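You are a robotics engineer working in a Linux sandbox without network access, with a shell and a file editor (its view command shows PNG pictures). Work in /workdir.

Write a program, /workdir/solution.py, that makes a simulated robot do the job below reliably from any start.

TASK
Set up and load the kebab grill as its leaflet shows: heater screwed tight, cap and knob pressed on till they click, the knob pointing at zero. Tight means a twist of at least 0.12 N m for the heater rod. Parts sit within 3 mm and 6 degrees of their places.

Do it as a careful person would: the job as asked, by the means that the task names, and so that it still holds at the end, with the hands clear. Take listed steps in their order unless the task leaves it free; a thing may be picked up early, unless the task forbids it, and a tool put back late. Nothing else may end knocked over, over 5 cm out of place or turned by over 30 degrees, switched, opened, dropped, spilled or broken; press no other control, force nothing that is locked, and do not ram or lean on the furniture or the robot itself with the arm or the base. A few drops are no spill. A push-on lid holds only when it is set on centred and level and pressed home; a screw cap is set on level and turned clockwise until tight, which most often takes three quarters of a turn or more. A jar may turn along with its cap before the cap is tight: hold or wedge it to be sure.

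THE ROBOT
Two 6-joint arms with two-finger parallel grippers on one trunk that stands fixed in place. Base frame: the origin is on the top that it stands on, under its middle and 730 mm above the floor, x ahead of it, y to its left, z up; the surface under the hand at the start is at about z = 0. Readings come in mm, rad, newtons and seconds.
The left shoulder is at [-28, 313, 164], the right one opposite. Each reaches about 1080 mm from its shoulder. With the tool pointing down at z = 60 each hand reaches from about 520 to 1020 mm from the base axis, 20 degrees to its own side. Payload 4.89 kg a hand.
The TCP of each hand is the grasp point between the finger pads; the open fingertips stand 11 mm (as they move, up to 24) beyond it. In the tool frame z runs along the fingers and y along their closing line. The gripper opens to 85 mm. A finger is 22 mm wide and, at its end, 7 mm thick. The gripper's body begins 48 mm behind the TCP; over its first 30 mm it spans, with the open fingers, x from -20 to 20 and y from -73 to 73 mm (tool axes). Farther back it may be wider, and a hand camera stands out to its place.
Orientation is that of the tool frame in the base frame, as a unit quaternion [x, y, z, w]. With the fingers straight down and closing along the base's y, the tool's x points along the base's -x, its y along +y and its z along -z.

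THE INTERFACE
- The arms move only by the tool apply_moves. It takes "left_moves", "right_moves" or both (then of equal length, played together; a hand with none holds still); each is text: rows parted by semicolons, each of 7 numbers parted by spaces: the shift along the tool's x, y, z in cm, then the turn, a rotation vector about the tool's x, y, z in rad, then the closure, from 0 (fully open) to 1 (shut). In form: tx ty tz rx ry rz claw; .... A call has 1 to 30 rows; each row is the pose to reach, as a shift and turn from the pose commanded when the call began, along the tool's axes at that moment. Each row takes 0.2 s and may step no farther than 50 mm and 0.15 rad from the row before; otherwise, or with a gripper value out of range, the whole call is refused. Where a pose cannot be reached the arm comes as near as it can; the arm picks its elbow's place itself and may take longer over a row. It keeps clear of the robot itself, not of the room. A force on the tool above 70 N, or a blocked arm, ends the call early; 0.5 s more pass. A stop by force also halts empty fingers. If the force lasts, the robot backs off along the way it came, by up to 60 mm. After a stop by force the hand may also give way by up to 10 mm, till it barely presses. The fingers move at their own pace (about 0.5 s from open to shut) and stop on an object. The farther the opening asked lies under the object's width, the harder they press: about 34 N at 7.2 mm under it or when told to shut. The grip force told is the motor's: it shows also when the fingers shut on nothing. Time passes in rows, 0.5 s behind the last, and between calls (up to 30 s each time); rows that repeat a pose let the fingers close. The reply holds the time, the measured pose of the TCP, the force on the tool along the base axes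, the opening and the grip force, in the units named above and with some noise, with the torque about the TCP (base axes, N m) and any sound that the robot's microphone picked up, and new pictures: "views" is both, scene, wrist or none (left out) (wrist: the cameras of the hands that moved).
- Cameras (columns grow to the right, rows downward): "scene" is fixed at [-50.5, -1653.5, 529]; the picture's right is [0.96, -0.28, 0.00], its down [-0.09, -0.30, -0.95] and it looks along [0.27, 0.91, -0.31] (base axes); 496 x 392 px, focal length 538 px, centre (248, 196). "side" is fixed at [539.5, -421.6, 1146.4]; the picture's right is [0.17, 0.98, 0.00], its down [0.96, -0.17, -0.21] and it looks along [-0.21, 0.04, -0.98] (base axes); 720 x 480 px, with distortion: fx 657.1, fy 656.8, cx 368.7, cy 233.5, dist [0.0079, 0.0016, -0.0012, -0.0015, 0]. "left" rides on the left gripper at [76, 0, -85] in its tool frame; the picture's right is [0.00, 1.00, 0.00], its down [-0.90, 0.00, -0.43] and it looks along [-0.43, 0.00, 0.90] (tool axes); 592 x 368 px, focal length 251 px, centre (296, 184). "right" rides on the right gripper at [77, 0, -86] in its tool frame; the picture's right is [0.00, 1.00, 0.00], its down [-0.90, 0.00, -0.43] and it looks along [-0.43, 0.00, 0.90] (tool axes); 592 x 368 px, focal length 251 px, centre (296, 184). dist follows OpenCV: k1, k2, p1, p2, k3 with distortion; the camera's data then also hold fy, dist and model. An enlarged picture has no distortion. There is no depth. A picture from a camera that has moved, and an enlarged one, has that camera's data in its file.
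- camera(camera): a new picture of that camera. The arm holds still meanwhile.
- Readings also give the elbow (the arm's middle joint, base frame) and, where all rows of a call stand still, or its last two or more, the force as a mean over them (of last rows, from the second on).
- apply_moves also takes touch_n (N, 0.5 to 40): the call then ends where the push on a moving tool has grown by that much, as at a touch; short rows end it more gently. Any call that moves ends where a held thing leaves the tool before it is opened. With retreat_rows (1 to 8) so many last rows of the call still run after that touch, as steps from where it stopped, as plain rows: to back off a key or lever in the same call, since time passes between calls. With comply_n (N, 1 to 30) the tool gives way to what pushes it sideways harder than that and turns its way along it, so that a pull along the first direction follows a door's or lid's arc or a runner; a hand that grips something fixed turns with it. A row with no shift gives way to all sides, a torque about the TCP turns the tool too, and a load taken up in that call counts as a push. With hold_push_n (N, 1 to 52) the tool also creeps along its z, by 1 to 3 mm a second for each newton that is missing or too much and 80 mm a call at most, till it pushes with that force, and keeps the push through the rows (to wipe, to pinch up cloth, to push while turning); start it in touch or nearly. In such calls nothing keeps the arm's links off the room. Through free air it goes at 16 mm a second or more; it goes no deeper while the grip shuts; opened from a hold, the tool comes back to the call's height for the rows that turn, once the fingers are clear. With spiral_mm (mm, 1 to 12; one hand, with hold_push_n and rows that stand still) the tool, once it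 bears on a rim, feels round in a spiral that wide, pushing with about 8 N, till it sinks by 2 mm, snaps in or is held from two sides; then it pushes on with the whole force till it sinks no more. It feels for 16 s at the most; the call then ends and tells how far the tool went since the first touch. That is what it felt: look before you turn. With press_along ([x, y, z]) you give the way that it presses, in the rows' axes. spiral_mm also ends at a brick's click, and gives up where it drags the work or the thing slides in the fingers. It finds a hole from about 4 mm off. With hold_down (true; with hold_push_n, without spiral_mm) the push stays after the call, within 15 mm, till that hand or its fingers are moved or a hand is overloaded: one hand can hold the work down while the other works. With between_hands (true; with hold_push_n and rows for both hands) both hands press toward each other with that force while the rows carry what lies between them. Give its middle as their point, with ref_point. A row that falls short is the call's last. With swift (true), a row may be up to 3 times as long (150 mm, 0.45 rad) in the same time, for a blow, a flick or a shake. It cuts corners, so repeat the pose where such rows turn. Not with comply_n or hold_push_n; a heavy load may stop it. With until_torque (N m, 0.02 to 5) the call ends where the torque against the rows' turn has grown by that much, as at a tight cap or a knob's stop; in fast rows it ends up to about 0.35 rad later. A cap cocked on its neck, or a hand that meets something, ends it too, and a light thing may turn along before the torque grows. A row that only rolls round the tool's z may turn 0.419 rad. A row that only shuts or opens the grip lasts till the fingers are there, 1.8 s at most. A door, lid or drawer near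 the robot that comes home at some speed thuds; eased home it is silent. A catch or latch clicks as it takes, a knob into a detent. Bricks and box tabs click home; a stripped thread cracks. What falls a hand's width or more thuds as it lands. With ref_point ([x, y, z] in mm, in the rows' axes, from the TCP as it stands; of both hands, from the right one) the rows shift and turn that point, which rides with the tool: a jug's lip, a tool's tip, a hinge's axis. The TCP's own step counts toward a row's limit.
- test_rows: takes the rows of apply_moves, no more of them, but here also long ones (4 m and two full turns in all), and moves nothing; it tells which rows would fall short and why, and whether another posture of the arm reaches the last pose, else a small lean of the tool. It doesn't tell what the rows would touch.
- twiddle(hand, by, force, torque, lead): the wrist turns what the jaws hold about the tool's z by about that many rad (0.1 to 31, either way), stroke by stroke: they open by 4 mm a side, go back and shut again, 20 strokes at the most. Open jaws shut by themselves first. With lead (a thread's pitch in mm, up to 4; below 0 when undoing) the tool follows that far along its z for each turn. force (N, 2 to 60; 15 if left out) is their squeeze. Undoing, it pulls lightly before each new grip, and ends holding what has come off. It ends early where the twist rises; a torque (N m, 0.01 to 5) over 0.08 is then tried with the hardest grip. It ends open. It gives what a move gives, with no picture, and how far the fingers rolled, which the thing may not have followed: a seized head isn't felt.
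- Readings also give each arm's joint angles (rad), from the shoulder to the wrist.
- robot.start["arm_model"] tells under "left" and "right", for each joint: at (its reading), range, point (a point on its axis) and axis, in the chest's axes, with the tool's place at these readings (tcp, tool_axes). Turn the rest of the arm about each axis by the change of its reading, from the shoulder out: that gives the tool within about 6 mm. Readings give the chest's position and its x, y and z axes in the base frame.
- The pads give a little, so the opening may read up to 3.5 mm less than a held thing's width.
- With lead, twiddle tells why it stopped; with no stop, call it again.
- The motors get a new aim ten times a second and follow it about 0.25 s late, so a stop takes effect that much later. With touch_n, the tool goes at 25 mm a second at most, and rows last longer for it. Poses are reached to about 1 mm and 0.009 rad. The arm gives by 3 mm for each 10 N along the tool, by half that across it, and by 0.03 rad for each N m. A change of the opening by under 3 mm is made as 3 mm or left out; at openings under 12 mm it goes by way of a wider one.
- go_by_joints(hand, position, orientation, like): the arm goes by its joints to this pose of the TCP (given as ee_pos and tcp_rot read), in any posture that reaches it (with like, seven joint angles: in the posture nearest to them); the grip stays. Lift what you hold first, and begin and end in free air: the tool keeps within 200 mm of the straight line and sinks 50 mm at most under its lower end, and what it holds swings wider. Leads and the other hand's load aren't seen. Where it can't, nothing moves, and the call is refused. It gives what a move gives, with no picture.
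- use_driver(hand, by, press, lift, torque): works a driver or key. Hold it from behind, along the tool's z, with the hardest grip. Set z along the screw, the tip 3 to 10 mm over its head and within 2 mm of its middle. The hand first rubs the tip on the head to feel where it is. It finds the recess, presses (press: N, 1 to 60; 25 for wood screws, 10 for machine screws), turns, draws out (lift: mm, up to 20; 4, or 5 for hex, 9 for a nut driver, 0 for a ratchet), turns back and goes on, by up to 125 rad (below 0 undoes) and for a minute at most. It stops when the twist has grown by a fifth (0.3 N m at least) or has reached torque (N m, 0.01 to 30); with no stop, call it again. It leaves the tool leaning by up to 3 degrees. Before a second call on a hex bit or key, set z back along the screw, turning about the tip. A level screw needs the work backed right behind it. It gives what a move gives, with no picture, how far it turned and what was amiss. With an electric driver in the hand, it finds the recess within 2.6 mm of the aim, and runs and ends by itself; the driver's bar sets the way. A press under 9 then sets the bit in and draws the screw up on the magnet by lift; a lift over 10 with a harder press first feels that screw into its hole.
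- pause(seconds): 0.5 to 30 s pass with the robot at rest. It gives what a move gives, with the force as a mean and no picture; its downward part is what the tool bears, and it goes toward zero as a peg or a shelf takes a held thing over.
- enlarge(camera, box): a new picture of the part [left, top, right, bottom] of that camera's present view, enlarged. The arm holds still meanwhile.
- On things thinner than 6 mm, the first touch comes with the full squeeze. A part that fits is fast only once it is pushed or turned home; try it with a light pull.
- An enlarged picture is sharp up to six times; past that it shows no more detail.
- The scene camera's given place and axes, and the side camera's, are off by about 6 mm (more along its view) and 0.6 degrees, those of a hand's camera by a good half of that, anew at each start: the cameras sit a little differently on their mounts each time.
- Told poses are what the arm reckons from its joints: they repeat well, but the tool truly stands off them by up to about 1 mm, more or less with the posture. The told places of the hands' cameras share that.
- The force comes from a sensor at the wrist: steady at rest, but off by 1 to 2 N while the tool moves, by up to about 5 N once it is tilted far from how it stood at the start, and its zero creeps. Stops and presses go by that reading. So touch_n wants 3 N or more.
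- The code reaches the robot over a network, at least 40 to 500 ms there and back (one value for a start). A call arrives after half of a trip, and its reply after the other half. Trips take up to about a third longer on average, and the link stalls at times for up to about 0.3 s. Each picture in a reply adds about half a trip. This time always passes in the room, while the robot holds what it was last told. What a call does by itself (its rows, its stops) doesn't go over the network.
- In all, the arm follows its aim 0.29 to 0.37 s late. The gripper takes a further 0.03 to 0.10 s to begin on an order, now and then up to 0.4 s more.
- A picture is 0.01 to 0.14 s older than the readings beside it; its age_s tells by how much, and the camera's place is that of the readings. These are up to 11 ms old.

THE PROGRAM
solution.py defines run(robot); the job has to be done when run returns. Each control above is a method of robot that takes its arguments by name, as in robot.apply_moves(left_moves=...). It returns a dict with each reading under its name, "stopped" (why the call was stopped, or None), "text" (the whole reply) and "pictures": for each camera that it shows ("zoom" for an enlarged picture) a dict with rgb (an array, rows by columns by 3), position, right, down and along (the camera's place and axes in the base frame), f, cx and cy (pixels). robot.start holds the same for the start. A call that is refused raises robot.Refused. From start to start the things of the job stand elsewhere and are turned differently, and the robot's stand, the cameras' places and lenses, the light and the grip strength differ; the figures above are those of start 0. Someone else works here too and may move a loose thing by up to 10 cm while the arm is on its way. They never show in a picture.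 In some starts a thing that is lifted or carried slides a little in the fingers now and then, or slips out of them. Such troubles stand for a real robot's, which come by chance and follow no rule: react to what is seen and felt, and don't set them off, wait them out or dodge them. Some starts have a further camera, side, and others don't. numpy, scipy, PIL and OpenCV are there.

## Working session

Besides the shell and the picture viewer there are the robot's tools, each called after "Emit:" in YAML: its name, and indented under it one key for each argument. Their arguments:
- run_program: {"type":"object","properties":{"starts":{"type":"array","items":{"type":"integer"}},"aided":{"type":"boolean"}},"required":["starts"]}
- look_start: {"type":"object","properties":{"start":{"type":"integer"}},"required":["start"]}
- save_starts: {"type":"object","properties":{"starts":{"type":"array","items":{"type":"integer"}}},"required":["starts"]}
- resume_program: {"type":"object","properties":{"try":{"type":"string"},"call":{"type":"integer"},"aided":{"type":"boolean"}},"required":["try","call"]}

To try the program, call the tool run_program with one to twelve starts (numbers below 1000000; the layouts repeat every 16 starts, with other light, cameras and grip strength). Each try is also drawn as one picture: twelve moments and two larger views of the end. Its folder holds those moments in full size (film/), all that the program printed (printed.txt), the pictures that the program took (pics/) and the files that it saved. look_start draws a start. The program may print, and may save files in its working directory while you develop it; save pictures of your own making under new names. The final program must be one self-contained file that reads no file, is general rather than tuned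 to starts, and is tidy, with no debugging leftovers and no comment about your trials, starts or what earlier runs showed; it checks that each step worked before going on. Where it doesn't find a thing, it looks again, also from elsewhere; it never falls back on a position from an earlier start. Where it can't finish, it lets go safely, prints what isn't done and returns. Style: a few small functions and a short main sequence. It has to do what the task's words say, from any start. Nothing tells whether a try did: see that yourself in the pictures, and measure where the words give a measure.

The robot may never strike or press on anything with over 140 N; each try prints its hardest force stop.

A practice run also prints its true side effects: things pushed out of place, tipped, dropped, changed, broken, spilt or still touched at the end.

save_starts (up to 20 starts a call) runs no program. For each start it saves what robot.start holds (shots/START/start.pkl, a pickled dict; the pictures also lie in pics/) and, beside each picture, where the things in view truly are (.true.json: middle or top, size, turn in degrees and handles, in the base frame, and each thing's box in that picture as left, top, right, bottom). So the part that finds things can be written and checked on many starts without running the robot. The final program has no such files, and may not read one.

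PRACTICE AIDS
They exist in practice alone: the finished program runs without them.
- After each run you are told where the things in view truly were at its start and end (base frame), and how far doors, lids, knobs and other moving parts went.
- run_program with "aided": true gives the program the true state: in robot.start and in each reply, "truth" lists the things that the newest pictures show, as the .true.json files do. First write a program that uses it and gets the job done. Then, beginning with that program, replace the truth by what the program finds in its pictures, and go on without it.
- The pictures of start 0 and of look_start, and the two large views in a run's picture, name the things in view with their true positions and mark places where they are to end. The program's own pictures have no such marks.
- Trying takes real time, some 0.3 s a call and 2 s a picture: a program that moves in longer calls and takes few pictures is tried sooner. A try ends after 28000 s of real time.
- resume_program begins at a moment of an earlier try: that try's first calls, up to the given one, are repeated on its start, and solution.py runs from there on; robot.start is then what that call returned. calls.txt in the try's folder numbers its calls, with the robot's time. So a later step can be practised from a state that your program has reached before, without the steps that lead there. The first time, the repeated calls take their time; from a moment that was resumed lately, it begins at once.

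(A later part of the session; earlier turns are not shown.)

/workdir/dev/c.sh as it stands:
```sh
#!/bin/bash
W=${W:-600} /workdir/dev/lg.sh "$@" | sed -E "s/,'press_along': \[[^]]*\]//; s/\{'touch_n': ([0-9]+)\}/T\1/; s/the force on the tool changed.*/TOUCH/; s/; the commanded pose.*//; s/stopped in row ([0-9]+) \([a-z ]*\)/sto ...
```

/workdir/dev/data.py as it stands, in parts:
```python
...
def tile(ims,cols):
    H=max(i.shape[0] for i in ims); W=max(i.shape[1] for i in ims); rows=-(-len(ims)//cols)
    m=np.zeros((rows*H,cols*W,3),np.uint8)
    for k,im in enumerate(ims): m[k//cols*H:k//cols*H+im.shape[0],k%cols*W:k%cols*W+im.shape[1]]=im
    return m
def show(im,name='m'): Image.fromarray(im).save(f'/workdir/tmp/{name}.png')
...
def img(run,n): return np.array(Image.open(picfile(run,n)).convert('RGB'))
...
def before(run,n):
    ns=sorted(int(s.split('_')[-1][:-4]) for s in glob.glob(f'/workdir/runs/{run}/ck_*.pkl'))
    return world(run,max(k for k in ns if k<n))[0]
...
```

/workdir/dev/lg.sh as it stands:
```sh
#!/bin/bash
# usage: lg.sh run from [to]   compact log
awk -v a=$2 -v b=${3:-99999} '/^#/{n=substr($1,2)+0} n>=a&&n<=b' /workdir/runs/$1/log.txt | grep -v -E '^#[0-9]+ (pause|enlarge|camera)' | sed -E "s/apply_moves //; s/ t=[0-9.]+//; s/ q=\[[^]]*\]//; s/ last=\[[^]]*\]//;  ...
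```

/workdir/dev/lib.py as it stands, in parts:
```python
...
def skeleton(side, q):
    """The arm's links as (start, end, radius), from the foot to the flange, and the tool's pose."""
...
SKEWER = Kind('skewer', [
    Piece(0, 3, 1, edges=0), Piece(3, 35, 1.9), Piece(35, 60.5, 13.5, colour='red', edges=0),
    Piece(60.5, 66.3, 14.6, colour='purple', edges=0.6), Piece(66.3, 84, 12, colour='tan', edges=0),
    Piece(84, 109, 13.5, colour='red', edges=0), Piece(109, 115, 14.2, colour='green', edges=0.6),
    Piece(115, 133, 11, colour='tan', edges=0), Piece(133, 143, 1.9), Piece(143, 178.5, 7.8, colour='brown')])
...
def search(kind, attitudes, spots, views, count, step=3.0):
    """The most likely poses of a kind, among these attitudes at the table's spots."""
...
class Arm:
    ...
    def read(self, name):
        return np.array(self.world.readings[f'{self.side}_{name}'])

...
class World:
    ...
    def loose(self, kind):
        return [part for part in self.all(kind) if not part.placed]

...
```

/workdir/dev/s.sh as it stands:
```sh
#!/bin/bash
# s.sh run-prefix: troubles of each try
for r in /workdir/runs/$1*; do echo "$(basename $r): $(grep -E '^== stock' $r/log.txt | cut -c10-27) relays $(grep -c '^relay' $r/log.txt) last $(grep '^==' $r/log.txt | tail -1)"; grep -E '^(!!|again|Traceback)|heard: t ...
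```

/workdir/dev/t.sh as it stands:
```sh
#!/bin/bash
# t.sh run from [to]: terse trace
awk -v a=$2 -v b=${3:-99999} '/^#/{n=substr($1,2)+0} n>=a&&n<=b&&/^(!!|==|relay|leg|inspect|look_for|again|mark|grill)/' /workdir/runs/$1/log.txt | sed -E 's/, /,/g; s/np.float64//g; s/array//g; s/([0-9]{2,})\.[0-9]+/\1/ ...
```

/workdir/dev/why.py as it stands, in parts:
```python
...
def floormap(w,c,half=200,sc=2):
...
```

Emit:
run_program:
  starts: [102,107,104,109,110,111]

```text
start 102: the program ran to its end; ended at 3014 s after 1144 calls; force stops 0; side effects: none; picture: runs/047_start102/film.png
truly, at the start (base frame, mm): grill base middle [343.0, -145.0, 38.0], turned -90.0 degrees; drip cup middle [122.0, 48.0, 9.0], turned -44.0 degrees; lamb skewer middle [395.0, -484.0, 15.0], turned -43.0 degrees; drip cup middle [150.0, -79.0, 9.0], turned 180.0 degrees; lamb skewer middle [159.0, -282.0, 15.0], turned 107.0 degrees; drip cup middle [330.0, 320.0, 9.0], turned 6.0 degrees; lamb skewer middle [278.0, -584.0, 24.0], turned -138.0 degrees; drip cup middle [297.0, 138.0, 19.0], turned -32.0 degrees; lamb skewer middle [160.0, -173.0, 15.0], turned -19.0 degrees; drip cup middle [289.0, 235.0, 19.0], turned -76.0 degrees; lamb skewer middle [276.0, -258.0, 41.0], turned 142.0 degrees; drip cup middle [102.0, 146.0, 9.0], turned 72.0 degrees; lamb skewer middle [426.0, -345.0, 15.0], turned 159.0 degrees; drip cup middle [113.0, 266.0, 9.0], turned 48.0 degrees; lamb skewer middle [330.0, -468.0, 25.0], turned 113.0 degrees; drip cup middle [481.0, 305.0, 9.0], turned -66.0 degrees
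truly, at the end (base frame, mm): grill base middle [341.0, -144.0, 38.0], turned -90.0 degrees; drip cup middle [402.0, -77.0, 59.0], turned 0.0 degrees; lamb skewer middle [402.0, -216.0, 139.0], turned -28.0 degrees; drip cup middle [442.0, -115.0, 59.0], turned 135.0 degrees; lamb skewer middle [347.0, -80.0, 139.0], turned 90.0 degrees; drip cup middle [346.0, -212.0, 59.0], turned -73.0 degrees; lamb skewer middle [308.0, -175.0, 139.0], turned 90.0 degrees; drip cup middle [442.0, -172.0, 59.0], turned 75.0 degrees; lamb skewer middle [439.0, -176.0, 139.0], turned -180.0 degrees; drip cup middle [402.0, -212.0, 59.0], turned -89.0 degrees; lamb skewer middle [348.0, -209.0, 139.0], turned -179.0 degrees; drip cup middle [346.0, -76.0, 59.0], turned 172.0 degrees; lamb skewer middle [444.0, -113.0, 139.0], turned 143.0 degrees; drip cup middle [306.0, -173.0, 59.0], turned -91.0 degrees; lamb skewer middle [307.0, -112.0, 139.0], turned 90.0 degrees; drip cup middle [306.0, -116.0, 59.0], turned -80.0 degrees
The grill is set up and loaded.
1144 3

start 107: the program ran to its end; ended at 2556 s after 1139 calls; force stops 0; side effects: none; picture: runs/047_start107/film.png
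truly, at the start (base frame, mm): grill base middle [309.0, -85.0, 38.0], turned -89.0 degrees; drip cup middle [237.0, 75.0, 19.0], turned 90.0 degrees; lamb skewer middle [476.0, -190.0, 15.0], turned 152.0 degrees; drip cup middle [312.0, 195.0, 19.0], turned -23.0 degrees; lamb skewer middle [453.0, -350.0, 15.0], turned 4.0 degrees; drip cup middle [349.0, 373.0, 9.0], turned 120.0 degrees; lamb skewer middle [406.0, -304.0, 15.0], turned 162.0 degrees; drip cup middle [130.0, 139.0, 9.0], turned -90.0 degrees; lamb skewer middle [185.0, -274.0, 15.0], turned -10.0 degrees; drip cup middle [310.0, 287.0, 19.0], turned -18.0 degrees; lamb skewer middle [253.0, -544.0, 15.0], turned -94.0 degrees; drip cup middle [524.0, 340.0, 9.0], turned -61.0 degrees; lamb skewer middle [248.0, -176.0, 15.0], turned 66.0 degrees; drip cup middle [237.0, 289.0, 19.0], turned 90.0 degrees; lamb skewer middle [361.0, -394.0, 30.0], turned 129.0 degrees; drip cup middle [108.0, 240.0, 9.0], turned 117.0 degrees
truly, at the end (base frame, mm): grill base middle [308.0, -83.0, 38.0], turned -89.0 degrees; drip cup middle [408.0, -54.0, 59.0], turned -56.0 degrees; lamb skewer middle [370.0, -10.0, 139.0], turned 163.0 degrees; drip cup middle [368.0, -14.0, 59.0], turned -92.0 degrees; lamb skewer middle [405.0, -108.0, 139.0], turned 105.0 degrees; drip cup middle [313.0, -151.0, 59.0], turned 63.0 degrees; lamb skewer middle [371.0, -148.0, 139.0], turned 75.0 degrees; drip cup middle [409.0, -110.0, 59.0], turned -87.0 degrees; lamb skewer middle [406.0, -51.0, 139.0], turned 180.0 degrees; drip cup middle [312.0, -14.0, 59.0], turned -165.0 degrees; lamb skewer middle [275.0, -109.0, 139.0], turned -166.0 degrees; drip cup middle [272.0, -112.0, 59.0], turned -150.0 degrees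; lamb skewer middle [314.0, -155.0, 139.0], turned -107.0 degrees; drip cup middle [369.0, -151.0, 59.0], turned 60.0 degrees; lamb skewer middle [275.0, -53.0, 139.0], turned 18.0 degrees; drip cup middle [272.0, -55.0, 59.0], turned 76.0 degrees
The grill is set up and loaded.
1139 2

start 104: the program ran to its end; ended at 2782 s after 1167 calls; force stops 0; side effects: none; picture: runs/047_start104/film.png
truly, at the start (base frame, mm): grill base middle [292.0, -445.0, 38.0], turned -90.0 degrees; drip cup middle [103.0, -239.0, 9.0], turned 168.0 degrees; lamb skewer middle [389.0, -619.0, 15.0], turned 105.0 degrees; drip cup middle [277.0, -281.0, 19.0], turned 131.0 degrees; lamb skewer middle [322.0, -673.0, 21.0], turned 94.0 degrees; drip cup middle [180.0, -184.0, 19.0], turned 87.0 degrees; lamb skewer middle [122.0, -681.0, 15.0], turned 160.0 degrees; drip cup middle [263.0, -204.0, 19.0], turned 90.0 degrees; lamb skewer middle [318.0, -609.0, 21.0], turned -90.0 degrees; drip cup middle [47.0, -129.0, 9.0], turned -80.0 degrees; lamb skewer middle [351.0, -770.0, 15.0], turned -10.0 degrees; drip cup middle [262.0, -78.0, 19.0], turned 152.0 degrees; lamb skewer middle [228.0, -773.0, 42.0], turned 145.0 degrees; drip cup middle [187.0, -61.0, 19.0], turned 90.0 degrees; lamb skewer middle [104.0, -539.0, 15.0], turned 81.0 degrees; drip cup middle [367.0, 36.0, 9.0], turned -140.0 degrees
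truly, at the end (base frame, mm): grill base middle [312.0, -422.0, 38.0], turned -113.0 degrees; drip cup middle [340.0, -509.0, 59.0], turned 39.0 degrees; lamb skewer middle [345.0, -510.0, 139.0], turned 52.0 degrees; drip cup middle [415.0, -436.0, 59.0], turned 98.0 degrees; lamb skewer middle [292.0, -379.0, 139.0], turned 36.0 degrees; drip cup middle [395.0, -383.0, 59.0], turned 80.0 degrees; lamb skewer middle [411.0, -437.0, 139.0], turned 21.0 degrees; drip cup middle [394.0, -488.0, 59.0], turned -108.0 degrees; lamb skewer middle [343.0, -361.0, 139.0], turned -87.0 degrees; drip cup middle [290.0, -382.0, 59.0], turned 22.0 degrees; lamb skewer middle [291.0, -490.0, 139.0], turned 21.0 degrees; drip cup middle [342.0, -361.0, 59.0], turned 40.0 degrees; lamb skewer middle [390.0, -384.0, 139.0], turned 17.0 degrees; drip cup middle [289.0, -487.0, 59.0], turned 36.0 degrees; lamb skewer middle [269.0, -438.0, 139.0], turned -30.0 degrees; drip cup middle [268.0, -434.0, 59.0], turned 41.0 degrees
The grill is set up and loaded.
1167 2

start 109: the program ran to its end; ended at 2650 s after 1206 calls; force stops 0; side effects: none; picture: runs/047_start109/film.png
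truly, at the start (base frame, mm): grill base middle [357.0, -391.0, 38.0], turned -89.0 degrees; drip cup middle [105.0, -84.0, 9.0], turned -33.0 degrees; lamb skewer middle [384.0, -603.0, 15.0], turned -177.0 degrees; drip cup middle [313.0, -225.0, 19.0], turned 90.0 degrees; lamb skewer middle [375.0, -810.0, 18.0], turned 144.0 degrees; drip cup middle [291.0, -153.0, 19.0], turned -91.0 degrees; lamb skewer middle [410.0, -705.0, 17.0], turned -61.0 degrees; drip cup middle [274.0, -68.0, 19.0], turned 71.0 degrees; lamb skewer middle [434.0, -575.0, 15.0], turned 32.0 degrees; drip cup middle [101.0, 5.0, 9.0], turned -110.0 degrees; lamb skewer middle [172.0, -462.0, 15.0], turned -6.0 degrees; drip cup middle [167.0, -324.0, 9.0], turned -81.0 degrees; lamb skewer middle [195.0, -646.0, 15.0], turned -19.0 degrees; drip cup middle [67.0, -260.0, 9.0], turned 157.0 degrees; lamb skewer middle [301.0, -622.0, 32.0], turned 142.0 degrees; drip cup middle [431.0, 62.0, 9.0], turned -125.0 degrees
truly, at the end (base frame, mm): grill base middle [357.0, -392.0, 38.0], turned -88.0 degrees; drip cup middle [360.0, -323.0, 59.0], turned 136.0 degrees; lamb skewer middle [462.0, -414.0, 139.0], turned -122.0 degrees; drip cup middle [457.0, -360.0, 59.0], turned 65.0 degrees; lamb skewer middle [362.0, -327.0, 139.0], turned 17.0 degrees; drip cup middle [416.0, -321.0, 59.0], turned -132.0 degrees; lamb skewer middle [416.0, -318.0, 139.0], turned 16.0 degrees; drip cup middle [364.0, -460.0, 59.0], turned 136.0 degrees; lamb skewer middle [459.0, -356.0, 139.0], turned 53.0 degrees; drip cup middle [321.0, -365.0, 59.0], turned -32.0 degrees; lamb skewer middle [323.0, -361.0, 139.0], turned 12.0 degrees; drip cup middle [420.0, -458.0, 59.0], turned 166.0 degrees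; lamb skewer middle [419.0, -462.0, 139.0], turned 151.0 degrees; drip cup middle [459.0, -417.0, 59.0], turned -3.0 degrees; lamb skewer middle [324.0, -418.0, 139.0], turned 7.0 degrees; drip cup middle [322.0, -421.0, 59.0], turned -119.0 degrees
The grill is set up and loaded.
1206 9

start 110: the program ran to its end; ended at 2677 s after 1077 calls; force stops 0; side effects: none; picture: runs/047_start110/film.png
truly, at the start (base frame, mm): grill base middle [355.0, -16.0, 38.0], turned -86.0 degrees; drip cup middle [237.0, 175.0, 19.0], turned 90.0 degrees; lamb skewer middle [237.0, -199.0, 33.0], turned 13.0 degrees; drip cup middle [313.0, 175.0, 19.0], turned 90.0 degrees; lamb skewer middle [383.0, -350.0, 33.0], turned -24.0 degrees; drip cup middle [125.0, 181.0, 9.0], turned 54.0 degrees; lamb skewer middle [253.0, -360.0, 25.0], turned -102.0 degrees; drip cup middle [313.0, 246.0, 19.0], turned 90.0 degrees; lamb skewer middle [175.0, -198.0, 16.0], turned 48.0 degrees; drip cup middle [239.0, 285.0, 19.0], turned -177.0 degrees; lamb skewer middle [435.0, -372.0, 15.0], turned -142.0 degrees; drip cup middle [313.0, 318.0, 19.0], turned 90.0 degrees; lamb skewer middle [326.0, -471.0, 15.0], turned -107.0 degrees; drip cup middle [92.0, 296.0, 9.0], turned -28.0 degrees; lamb skewer middle [175.0, 29.0, 15.0], turned -55.0 degrees; drip cup middle [296.0, 418.0, 19.0], turned 157.0 degrees
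truly, at the end (base frame, mm): grill base middle [355.0, -15.0, 38.0], turned -87.0 degrees; drip cup middle [454.0, 19.0, 59.0], turned -145.0 degrees; lamb skewer middle [454.0, -35.0, 139.0], turned -84.0 degrees; drip cup middle [457.0, -37.0, 59.0], turned -100.0 degrees; lamb skewer middle [317.0, 12.0, 139.0], turned 144.0 degrees; drip cup middle [412.0, 56.0, 59.0], turned -149.0 degrees; lamb skewer middle [415.0, -81.0, 139.0], turned 78.0 degrees; drip cup middle [419.0, -79.0, 59.0], turned 141.0 degrees; lamb skewer middle [414.0, 53.0, 139.0], turned 93.0 degrees; drip cup middle [363.0, -82.0, 59.0], turned 138.0 degrees; lamb skewer middle [353.0, 57.0, 139.0], turned 93.0 degrees; drip cup middle [318.0, 11.0, 59.0], turned -3.0 degrees; lamb skewer middle [319.0, -49.0, 139.0], turned -162.0 degrees; drip cup middle [320.0, -45.0, 59.0], turned -159.0 degrees; lamb skewer middle [450.0, 21.0, 139.0], turned -141.0 degrees; drip cup middle [355.0, 54.0, 59.0], turned 26.0 degrees
The grill is set up and loaded.
1077 1

start 111: the program ran to its end; ended at 2138 s after 987 calls; force stops 0; side effects: none; picture: runs/047_start111/film.png
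truly, at the start (base frame, mm): grill base middle [303.0, -296.0, 38.0], turned -89.0 degrees; drip cup middle [83.0, -185.0, 9.0], turned -78.0 degrees; lamb skewer middle [407.0, -591.0, 15.0], turned 81.0 degrees; drip cup middle [269.0, -109.0, 19.0], turned 171.0 degrees; lamb skewer middle [344.0, -522.0, 32.0], turned -2.0 degrees; drip cup middle [131.0, 15.0, 9.0], turned -151.0 degrees; lamb skewer middle [405.0, -639.0, 15.0], turned 61.0 degrees; drip cup middle [515.0, -24.0, 9.0], turned 2.0 degrees; lamb skewer middle [164.0, -661.0, 15.0], turned -50.0 degrees; drip cup middle [87.0, 126.0, 9.0], turned 44.0 degrees; lamb skewer middle [431.0, -557.0, 15.0], turned 84.0 degrees; drip cup middle [252.0, 22.0, 19.0], turned -2.0 degrees; lamb skewer middle [315.0, -735.0, 21.0], turned -148.0 degrees; drip cup middle [237.0, 89.0, 19.0], turned 90.0 degrees; lamb skewer middle [375.0, -743.0, 15.0], turned -3.0 degrees; drip cup middle [421.0, 179.0, 9.0], turned 161.0 degrees
truly, at the end (base frame, mm): grill base middle [303.0, -294.0, 38.0], turned -87.0 degrees; drip cup middle [405.0, -318.0, 59.0], turned -88.0 degrees; lamb skewer middle [368.0, -356.0, 139.0], turned -178.0 degrees; drip cup middle [402.0, -261.0, 59.0], turned 78.0 degrees; lamb skewer middle [362.0, -219.0, 139.0], turned 156.0 degrees; drip cup middle [304.0, -225.0, 59.0], turned -43.0 degrees; lamb skewer middle [267.0, -267.0, 139.0], turned 60.0 degrees; drip cup middle [360.0, -223.0, 59.0], turned -39.0 degrees; lamb skewer middle [403.0, -264.0, 139.0], turned 49.0 degrees; drip cup middle [269.0, -324.0, 59.0], turned -162.0 degrees; lamb skewer middle [306.0, -222.0, 139.0], turned 104.0 degrees; drip cup middle [367.0, -359.0, 59.0], turned 109.0 degrees;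 lamb skewer middle [312.0, -358.0, 139.0], turned 17.0 degrees; drip cup middle [311.0, -362.0, 59.0], turned 64.0 degrees; lamb skewer middle [269.0, -320.0, 139.0], turned 140.0 degrees; drip cup middle [266.0, -268.0, 59.0], turned 48.0 degrees
The grill is set up and loaded.
987 2
```

```bash
cd /workdir; dev/s.sh 047; grep -h 'inspect tube?' runs/047*/log.txt | cut -c1-110; grep -h -E '^(mark|pull)' runs/047*/log.txt | tr '\n' ' '; W=2500 dev/t.sh 047_start109 500 1206 | tr ';' '\n' | grep -B2 '!!' | tr '\n' ';'
```

```text
047_start102: [1, 1, 1, 8, 1, 8] relays 13 last == knob 0 1141 2789
416 cup is not in hand;541 cup is not in hand;#654 THUD;654 right HELD held thing left tool;

047_start104: [1, 1, 1, 8, 1, 8] relays 9 last == knob 0 1164 2663
#366 THUD;366 left HELD held thing left tool;921 no way to move skewer;again: knob could not be lined up;

047_start107: [1, 1, 1, 8, 1, 8] relays 12 last == knob 0 1136 2520
481 no way to move skewer;3x again: knob has slid too far in hand;1084 knob has slid too far in hand;

047_start109: [1, 1, 1, 8, 1, 8] relays 14 last == knob 0 1203 2646
627 no way to move skewer;643 fingers met something beside skewer;921 skewer is not in hand;945 fingers met something beside skewer;964 fingers met something beside skewer;987 fingers met something beside skewer;1010 fingers met something beside skewer;1033 fingers met something beside skewer;1148 knob is not in hand;

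047_start110: [1, 1, 1, 8, 1, 8] relays 12 last == knob 0 1073 2555
again: cup does not go down;782 a skewer is not where it was seen;

047_start111: [1, 1, 1, 8, 1, 8] relays 7 last == knob 0 984 2141
333 cup is not in hand;477 no way to move cup;

inspect tube? [251.24, 17.35, 10.15] 0.24 [258.72, 20.04, 10.0] 0.38
inspect tube? [345.86, -165.55, 8.82] 0.43 [347.5, -167.25, 10.0] 0.51
inspect tube? [247.37, 525.37, -6.16] 0.35 [248.96, 518.32, 14.86] 0.1
inspect tube? [315.09, 95.96, 8.02] 0.31 [314.18, 98.26, 10.0] 0.46
inspect tube? [246.5, 228.59, 8.52] 0.28 [244.08, 232.38, 10.0] 0.09
inspect tube? [518.29, 56.93, 1.78] 0.22 [515.5, 56.49, 0.0] 0.37
inspect tube? [252.15, 618.65, 10.14] 0.38 [248.14, 619.92, 15.44] 0.12
inspect tube? [397.43, 471.07, 0.53] 0.36 [396.44, 470.96, 0.0] 0.64
inspect tube? [245.48, 329.88, 6.69] 0.4 [236.98, 340.16, 6.32] 0.06
inspect tube? [595.17, 26.38, 1.88] 0.38 [592.5, 26.44, 0.0] 0.5
pull 0.0 mark 0.3 pull -0.2 mark 5.45 mark 0.15 pull 0.0 mark 0.0 pull 0.0 mark 1.05 pull 0.3 mark 1.32 pull 0.0 mark 0.0 i sk [182,-371,14] [-0.1,-0.9,0] 0.4;INF;!! 627 no way to move the sk;--;INF;relay 5.1 right [-0.8,-0.5,0] [594,78,14] [-0.5,-0.8,0];!! 643 the fingers met something beside the sk;--;INF;relay 16 right [-0.8,-0.2,0.4] [537,-735,14] [-0.8,-0.5,0];!! 921 the sk is not in the hand;--;INF;relay 14 right [-0.7,-0.4,-0.4] [504,-522,14] [-0.5,-0.8,0];!! 945 the fingers met something beside the sk;--;INF;relay 17 right [-0.8,0.2,0.4] [537,-735,14] [-0.8,-0.5,0];!! 964 the fingers met something beside the sk;--;INF;relay 18 right [-0.7,-0.4,0.4] [537,-735,14] [-0.8,-0.5,0];!! 987 the fingers met something beside the sk;--;INF;relay 18 right [-0.7,-0.4,0.4] [537,-735,14] [-0.8,-0.5,0];!! 1010 the fingers met something beside the sk;--;INF;relay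 26 right [-0.7,-0.4,0.4] [537,-735,14] [-0.8,-0.5,0];!! 1033 the fingers met something beside the sk;
```

View /workdir/runs/047_start109/film.png

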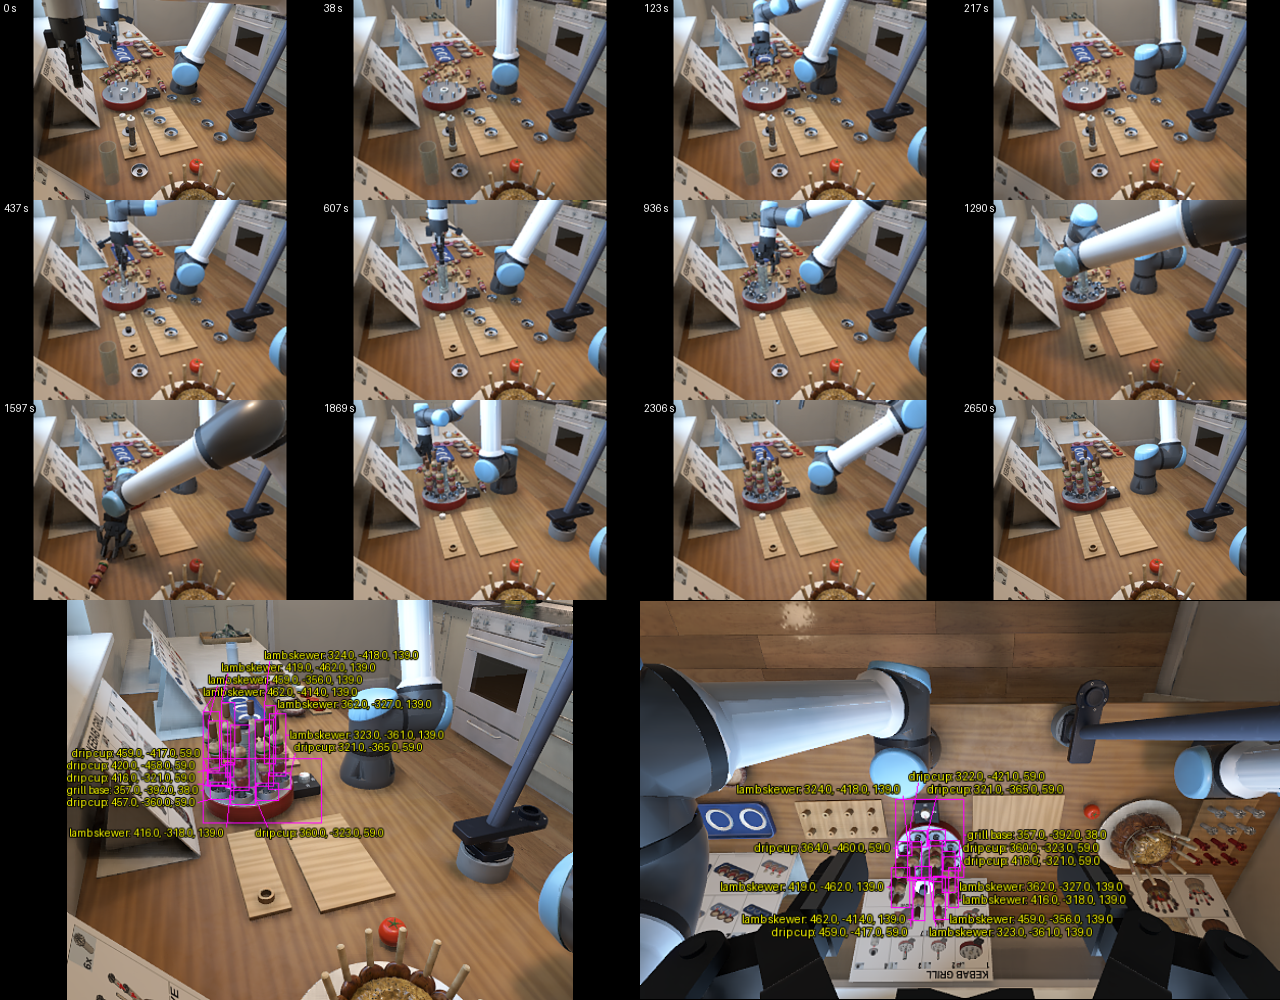

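```bash
cd /workdir; awk '/^#/{n=substr($1,2)+0} n>=900&&n<=1062&&/^(inspect|check|relay|!!)/' runs/047_start109/log.txt | cut -c1-130; C=170 dev/c.sh 047_start109 916 921;  for n in 945 964 987 1010 1033; do C=170 dev/c.sh 047_start109 $((n-1)) $n; done
```

```text
inspect skewer [242.56, -689.53, 24.6] [0.64, 0.77, 0.0] 0.38 moved 8.44
relay 16.52 right [-0.88, -0.23, 0.42] [537.29, -735.42, 14.6] [-0.87, -0.5, 0.0]
check skewer 0.39 [-0.45, 0.45, 0.0]
!! 921 the skewer is not in the hand
inspect skewer [236.19, -694.85, 24.6] [0.64, 0.77, 0.0] 0.46 moved 1.22
relay 14.72 right [-0.78, -0.45, -0.42] [504.62, -522.75, 14.6] [-0.5, -0.87, 0.0]
check skewer 0.24 [0.01, 0.86, 0.0]
!! 945 the fingers met something beside the skewer
inspect skewer [235.94, -695.09, 24.6] [0.64, 0.77, 0.0] 0.38 moved 1.02
relay 17.03 right [-0.88, 0.23, 0.42] [537.29, -735.42, 14.6] [-0.87, -0.5, 0.0]
check skewer 0.36 [0.09, 1.16, 0.0]
!! 964 the fingers met something beside the skewer
inspect skewer [233.76, -694.4, 24.6] [0.64, 0.77, 0.0] 0.38 moved 2.15
relay 18.05 right [-0.78, -0.45, 0.42] [537.29, -735.42, 14.6] [-0.87, -0.5, 0.0]
check skewer 0.36 [-0.65, -0.33, 0.0]
!! 987 the fingers met something beside the skewer
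inspect skewer [232.05, -693.54, 24.6] [0.65, 0.76, 0.0] 0.49 moved 0.89
relay 18.13 right [-0.78, -0.45, 0.42] [537.29, -735.42, 14.6] [-0.87, -0.5, 0.0]
check skewer 0.26 [1.84, -1.1, 0.0]
!! 1010 the fingers met something beside the skewer
inspect skewer [232.9, -692.87, 24.6] [0.64, 0.77, 0.0] 0.38 moved 2.41
relay 26.14 right [-0.78, -0.45, 0.42] [537.29, -735.42, 14.6] [-0.87, -0.5, 0.0]
check skewer 0.34 [-1.46, 0.22, 0.0]
!! 1033 the fingers met something beside the skewer
inspect skewer [231.04, -692.12, 24.6] [0.65, 0.76, 0.0] 0.43 moved 0.17
relay 18.42 right [-0.88, 0.23, 0.42] [537.29, -735.42, 14.6] [-0.87, -0.5, 0.0]
check skewer 0.28 [3.77, 2.78, 0.0]
#916 right T4 rows=11 p=[262.2,-673.9,45.5] F=[0.3,-1.2,2.1] M=[-0.03,0.05,0.0] o=41.2 g=0.1
#917 right  rows=1 p=[262.5,-673.5,45.8] F=[-0.2,-1.5,2.1] M=[0.03,-0.01,-0.01] o=34.4 g=0.0
#918 right  rows=1 p=[262.5,-673.5,45.7] F=[0.0,-1.9,1.9] M=[0.09,0.01,-0.01] o=30.4 g=0.2
#919 right  rows=1 p=[262.5,-673.5,45.6] F=[0.2,-2.0,2.1] M=[0.06,0.03,-0.01] o=28.4 g=13.4
#920 right T10 rows=3 p=[262.6,-673.5,57.4] F=[0.6,-1.6,0.7] M=[0.04,0.07,-0.06] o=28.0 g=11.4
#921 right  rows=5 p=[262.6,-673.7,120.2] F=[-0.3,-1.1,1.9] M=[0.0,-0.02,-0.06] o=25.2 g=0.1 | stop5: the held thing left the tool
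!! 921 the skewer is not in the hand
== skewer 1 921 2119
#944 right T6 rows=11 p=[295.9,-639.8,63.7] F=[-0.2,-1.7,1.2] M=[0.16,-0.15,-0.08] o=35.2 g=0.2
#945 right T4 rows=11 p=[295.8,-639.8,59.5] F=[-0.4,-1.6,0.0] M=[0.13,-0.16,-0.09] o=35.6 g=0.4 | stop4: TOUCH
!! 945 the fingers met something beside the skewer
== skewer 1 945 2162
#963 right T6 rows=12 p=[248.2,-670.5,66.0] F=[0.6,-0.6,2.6] M=[-0.01,0.25,0.01] o=40.8 g=0.1
#964 right T4 rows=11 p=[247.7,-670.6,50.1] F=[0.9,-0.9,3.1] M=[0.03,0.3,0.03] o=40.8 g=0.0 | stop11: TOUCH
!! 964 the fingers met something beside the skewer
== skewer 1 964 2201
#986 right T6 rows=12 p=[266.9,-671.5,63.7] F=[1.6,-3.7,4.9] M=[-0.04,-0.02,0.01] o=34.8 g=0.8
#987 right T4 rows=11 p=[266.7,-670.7,62.0] F=[0.9,-2.3,3.2] M=[-0.04,0.0,-0.03] o=34.4 g=0.1 | stop3: TOUCH
!! 987 the fingers met something beside the skewer
== skewer 1 987 2243
#1009 right T6 rows=12 p=[266.3,-668.9,64.0] F=[0.9,-2.3,3.3] M=[-0.04,-0.08,-0.05] o=35.2 g=0.1
#1010 right T4 rows=11 p=[266.6,-670.2,61.8] F=[1.1,-1.6,2.4] M=[-0.03,0.04,0.01] o=35.2 g=0.1 | stop4: TOUCH
!! 1010 the fingers met something beside the skewer
== skewer 1 1010 2295
check skewer 0.34 [-1.46,0.22,0.0]
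#1033 right T6 rows=11 p=[264.8,-668.7,65.7] F=[0.8,-2.0,1.9] M=[0.0,0.04,-0.01] o=34.4 g=0.3 | stop11: TOUCH
!! 1033 the fingers met something beside the skewer
== skewer 1 1033 2343
```

```bash
cd /workdir/dev; cat > _a.py <<'E'
from why import *
run='047_start109'
w=before(run,987); p=w.loose(SKEWER)[0]
ims=[img(run,n) for n in (926,943,962,985)]
show(tile([floormap(w,p.middle,120,2)[:,:]]+[cv2.resize(i,None,fx=.8,fy=.8) for i in ims],3))
E
python3 _a.py
```

```text
(no output)
```

View /workdir/tmp/m.png

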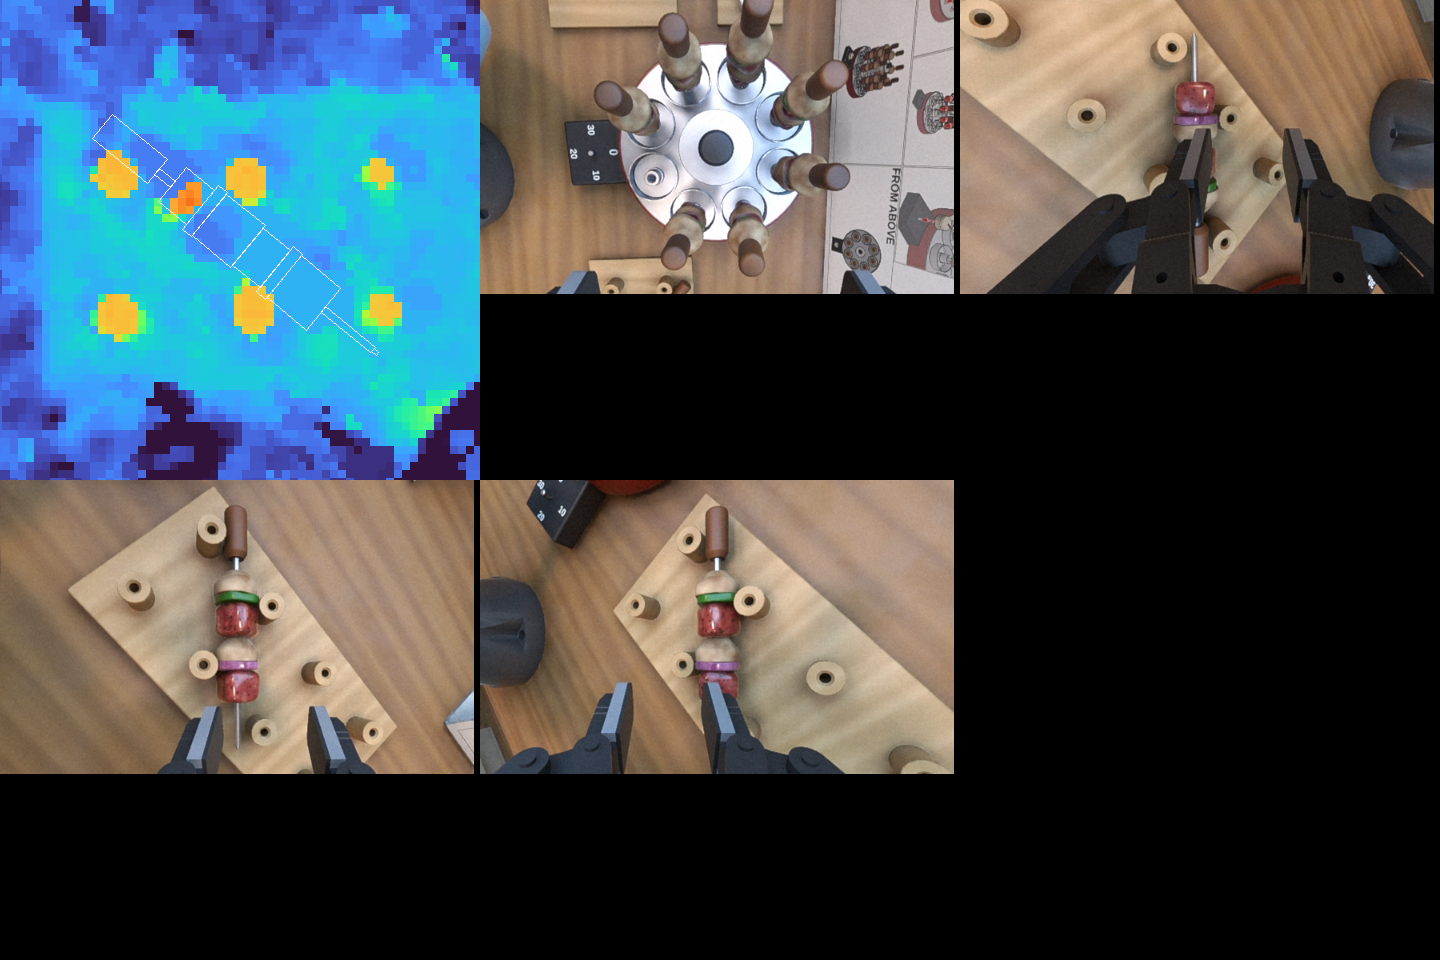

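```bash
cd /workdir/dev; cat > _a.py <<'E'
from why import *
import collections
ok=collections.Counter(); bad=[]
for run in sorted(glob.glob('/workdir/runs/04[3-7]*')):
    L=open(run+'/log.txt').read().split('\n')
    for i,l in enumerate(L):
        if l.startswith('check skewer') and L[i+1].startswith('#'):
            m=L[i+1]; side=m.split()[2]; q=np.array(eval(re.search(r' q=(\[[^]]*\])',m)[1])); o=float(re.search(r' o=([0-9.]+)',m)[1])
            T=skeleton(side,q)[1]; roll=round(abs(np.degrees(np.arcsin(T[2,1])))/7.5)*7.5
            key=(roll,'meat' if o>32 else 'handle', 'narrow' if o<25 or 32<o<37 else 'wide')
            if any('met something beside' in x for x in L[i+1:i+4]): bad.append(key)
            ok[key]+=1
b=collections.Counter(bad)
for k in sorted(ok): print(k,ok[k],b[k])
E
python3 _a.py
```

```text
(0.0, 'handle', 'narrow') 3 0
(0.0, 'handle', 'wide') 197 2
(0.0, 'meat', 'wide') 40 1
(15.0, 'handle', 'narrow') 5 0
(15.0, 'handle', 'wide') 90 4
(15.0, 'meat', 'narrow') 4 2
(15.0, 'meat', 'wide') 44 1
(30.0, 'handle', 'wide') 15 1
(30.0, 'meat', 'narrow') 4 4
(30.0, 'meat', 'wide') 2 0
```

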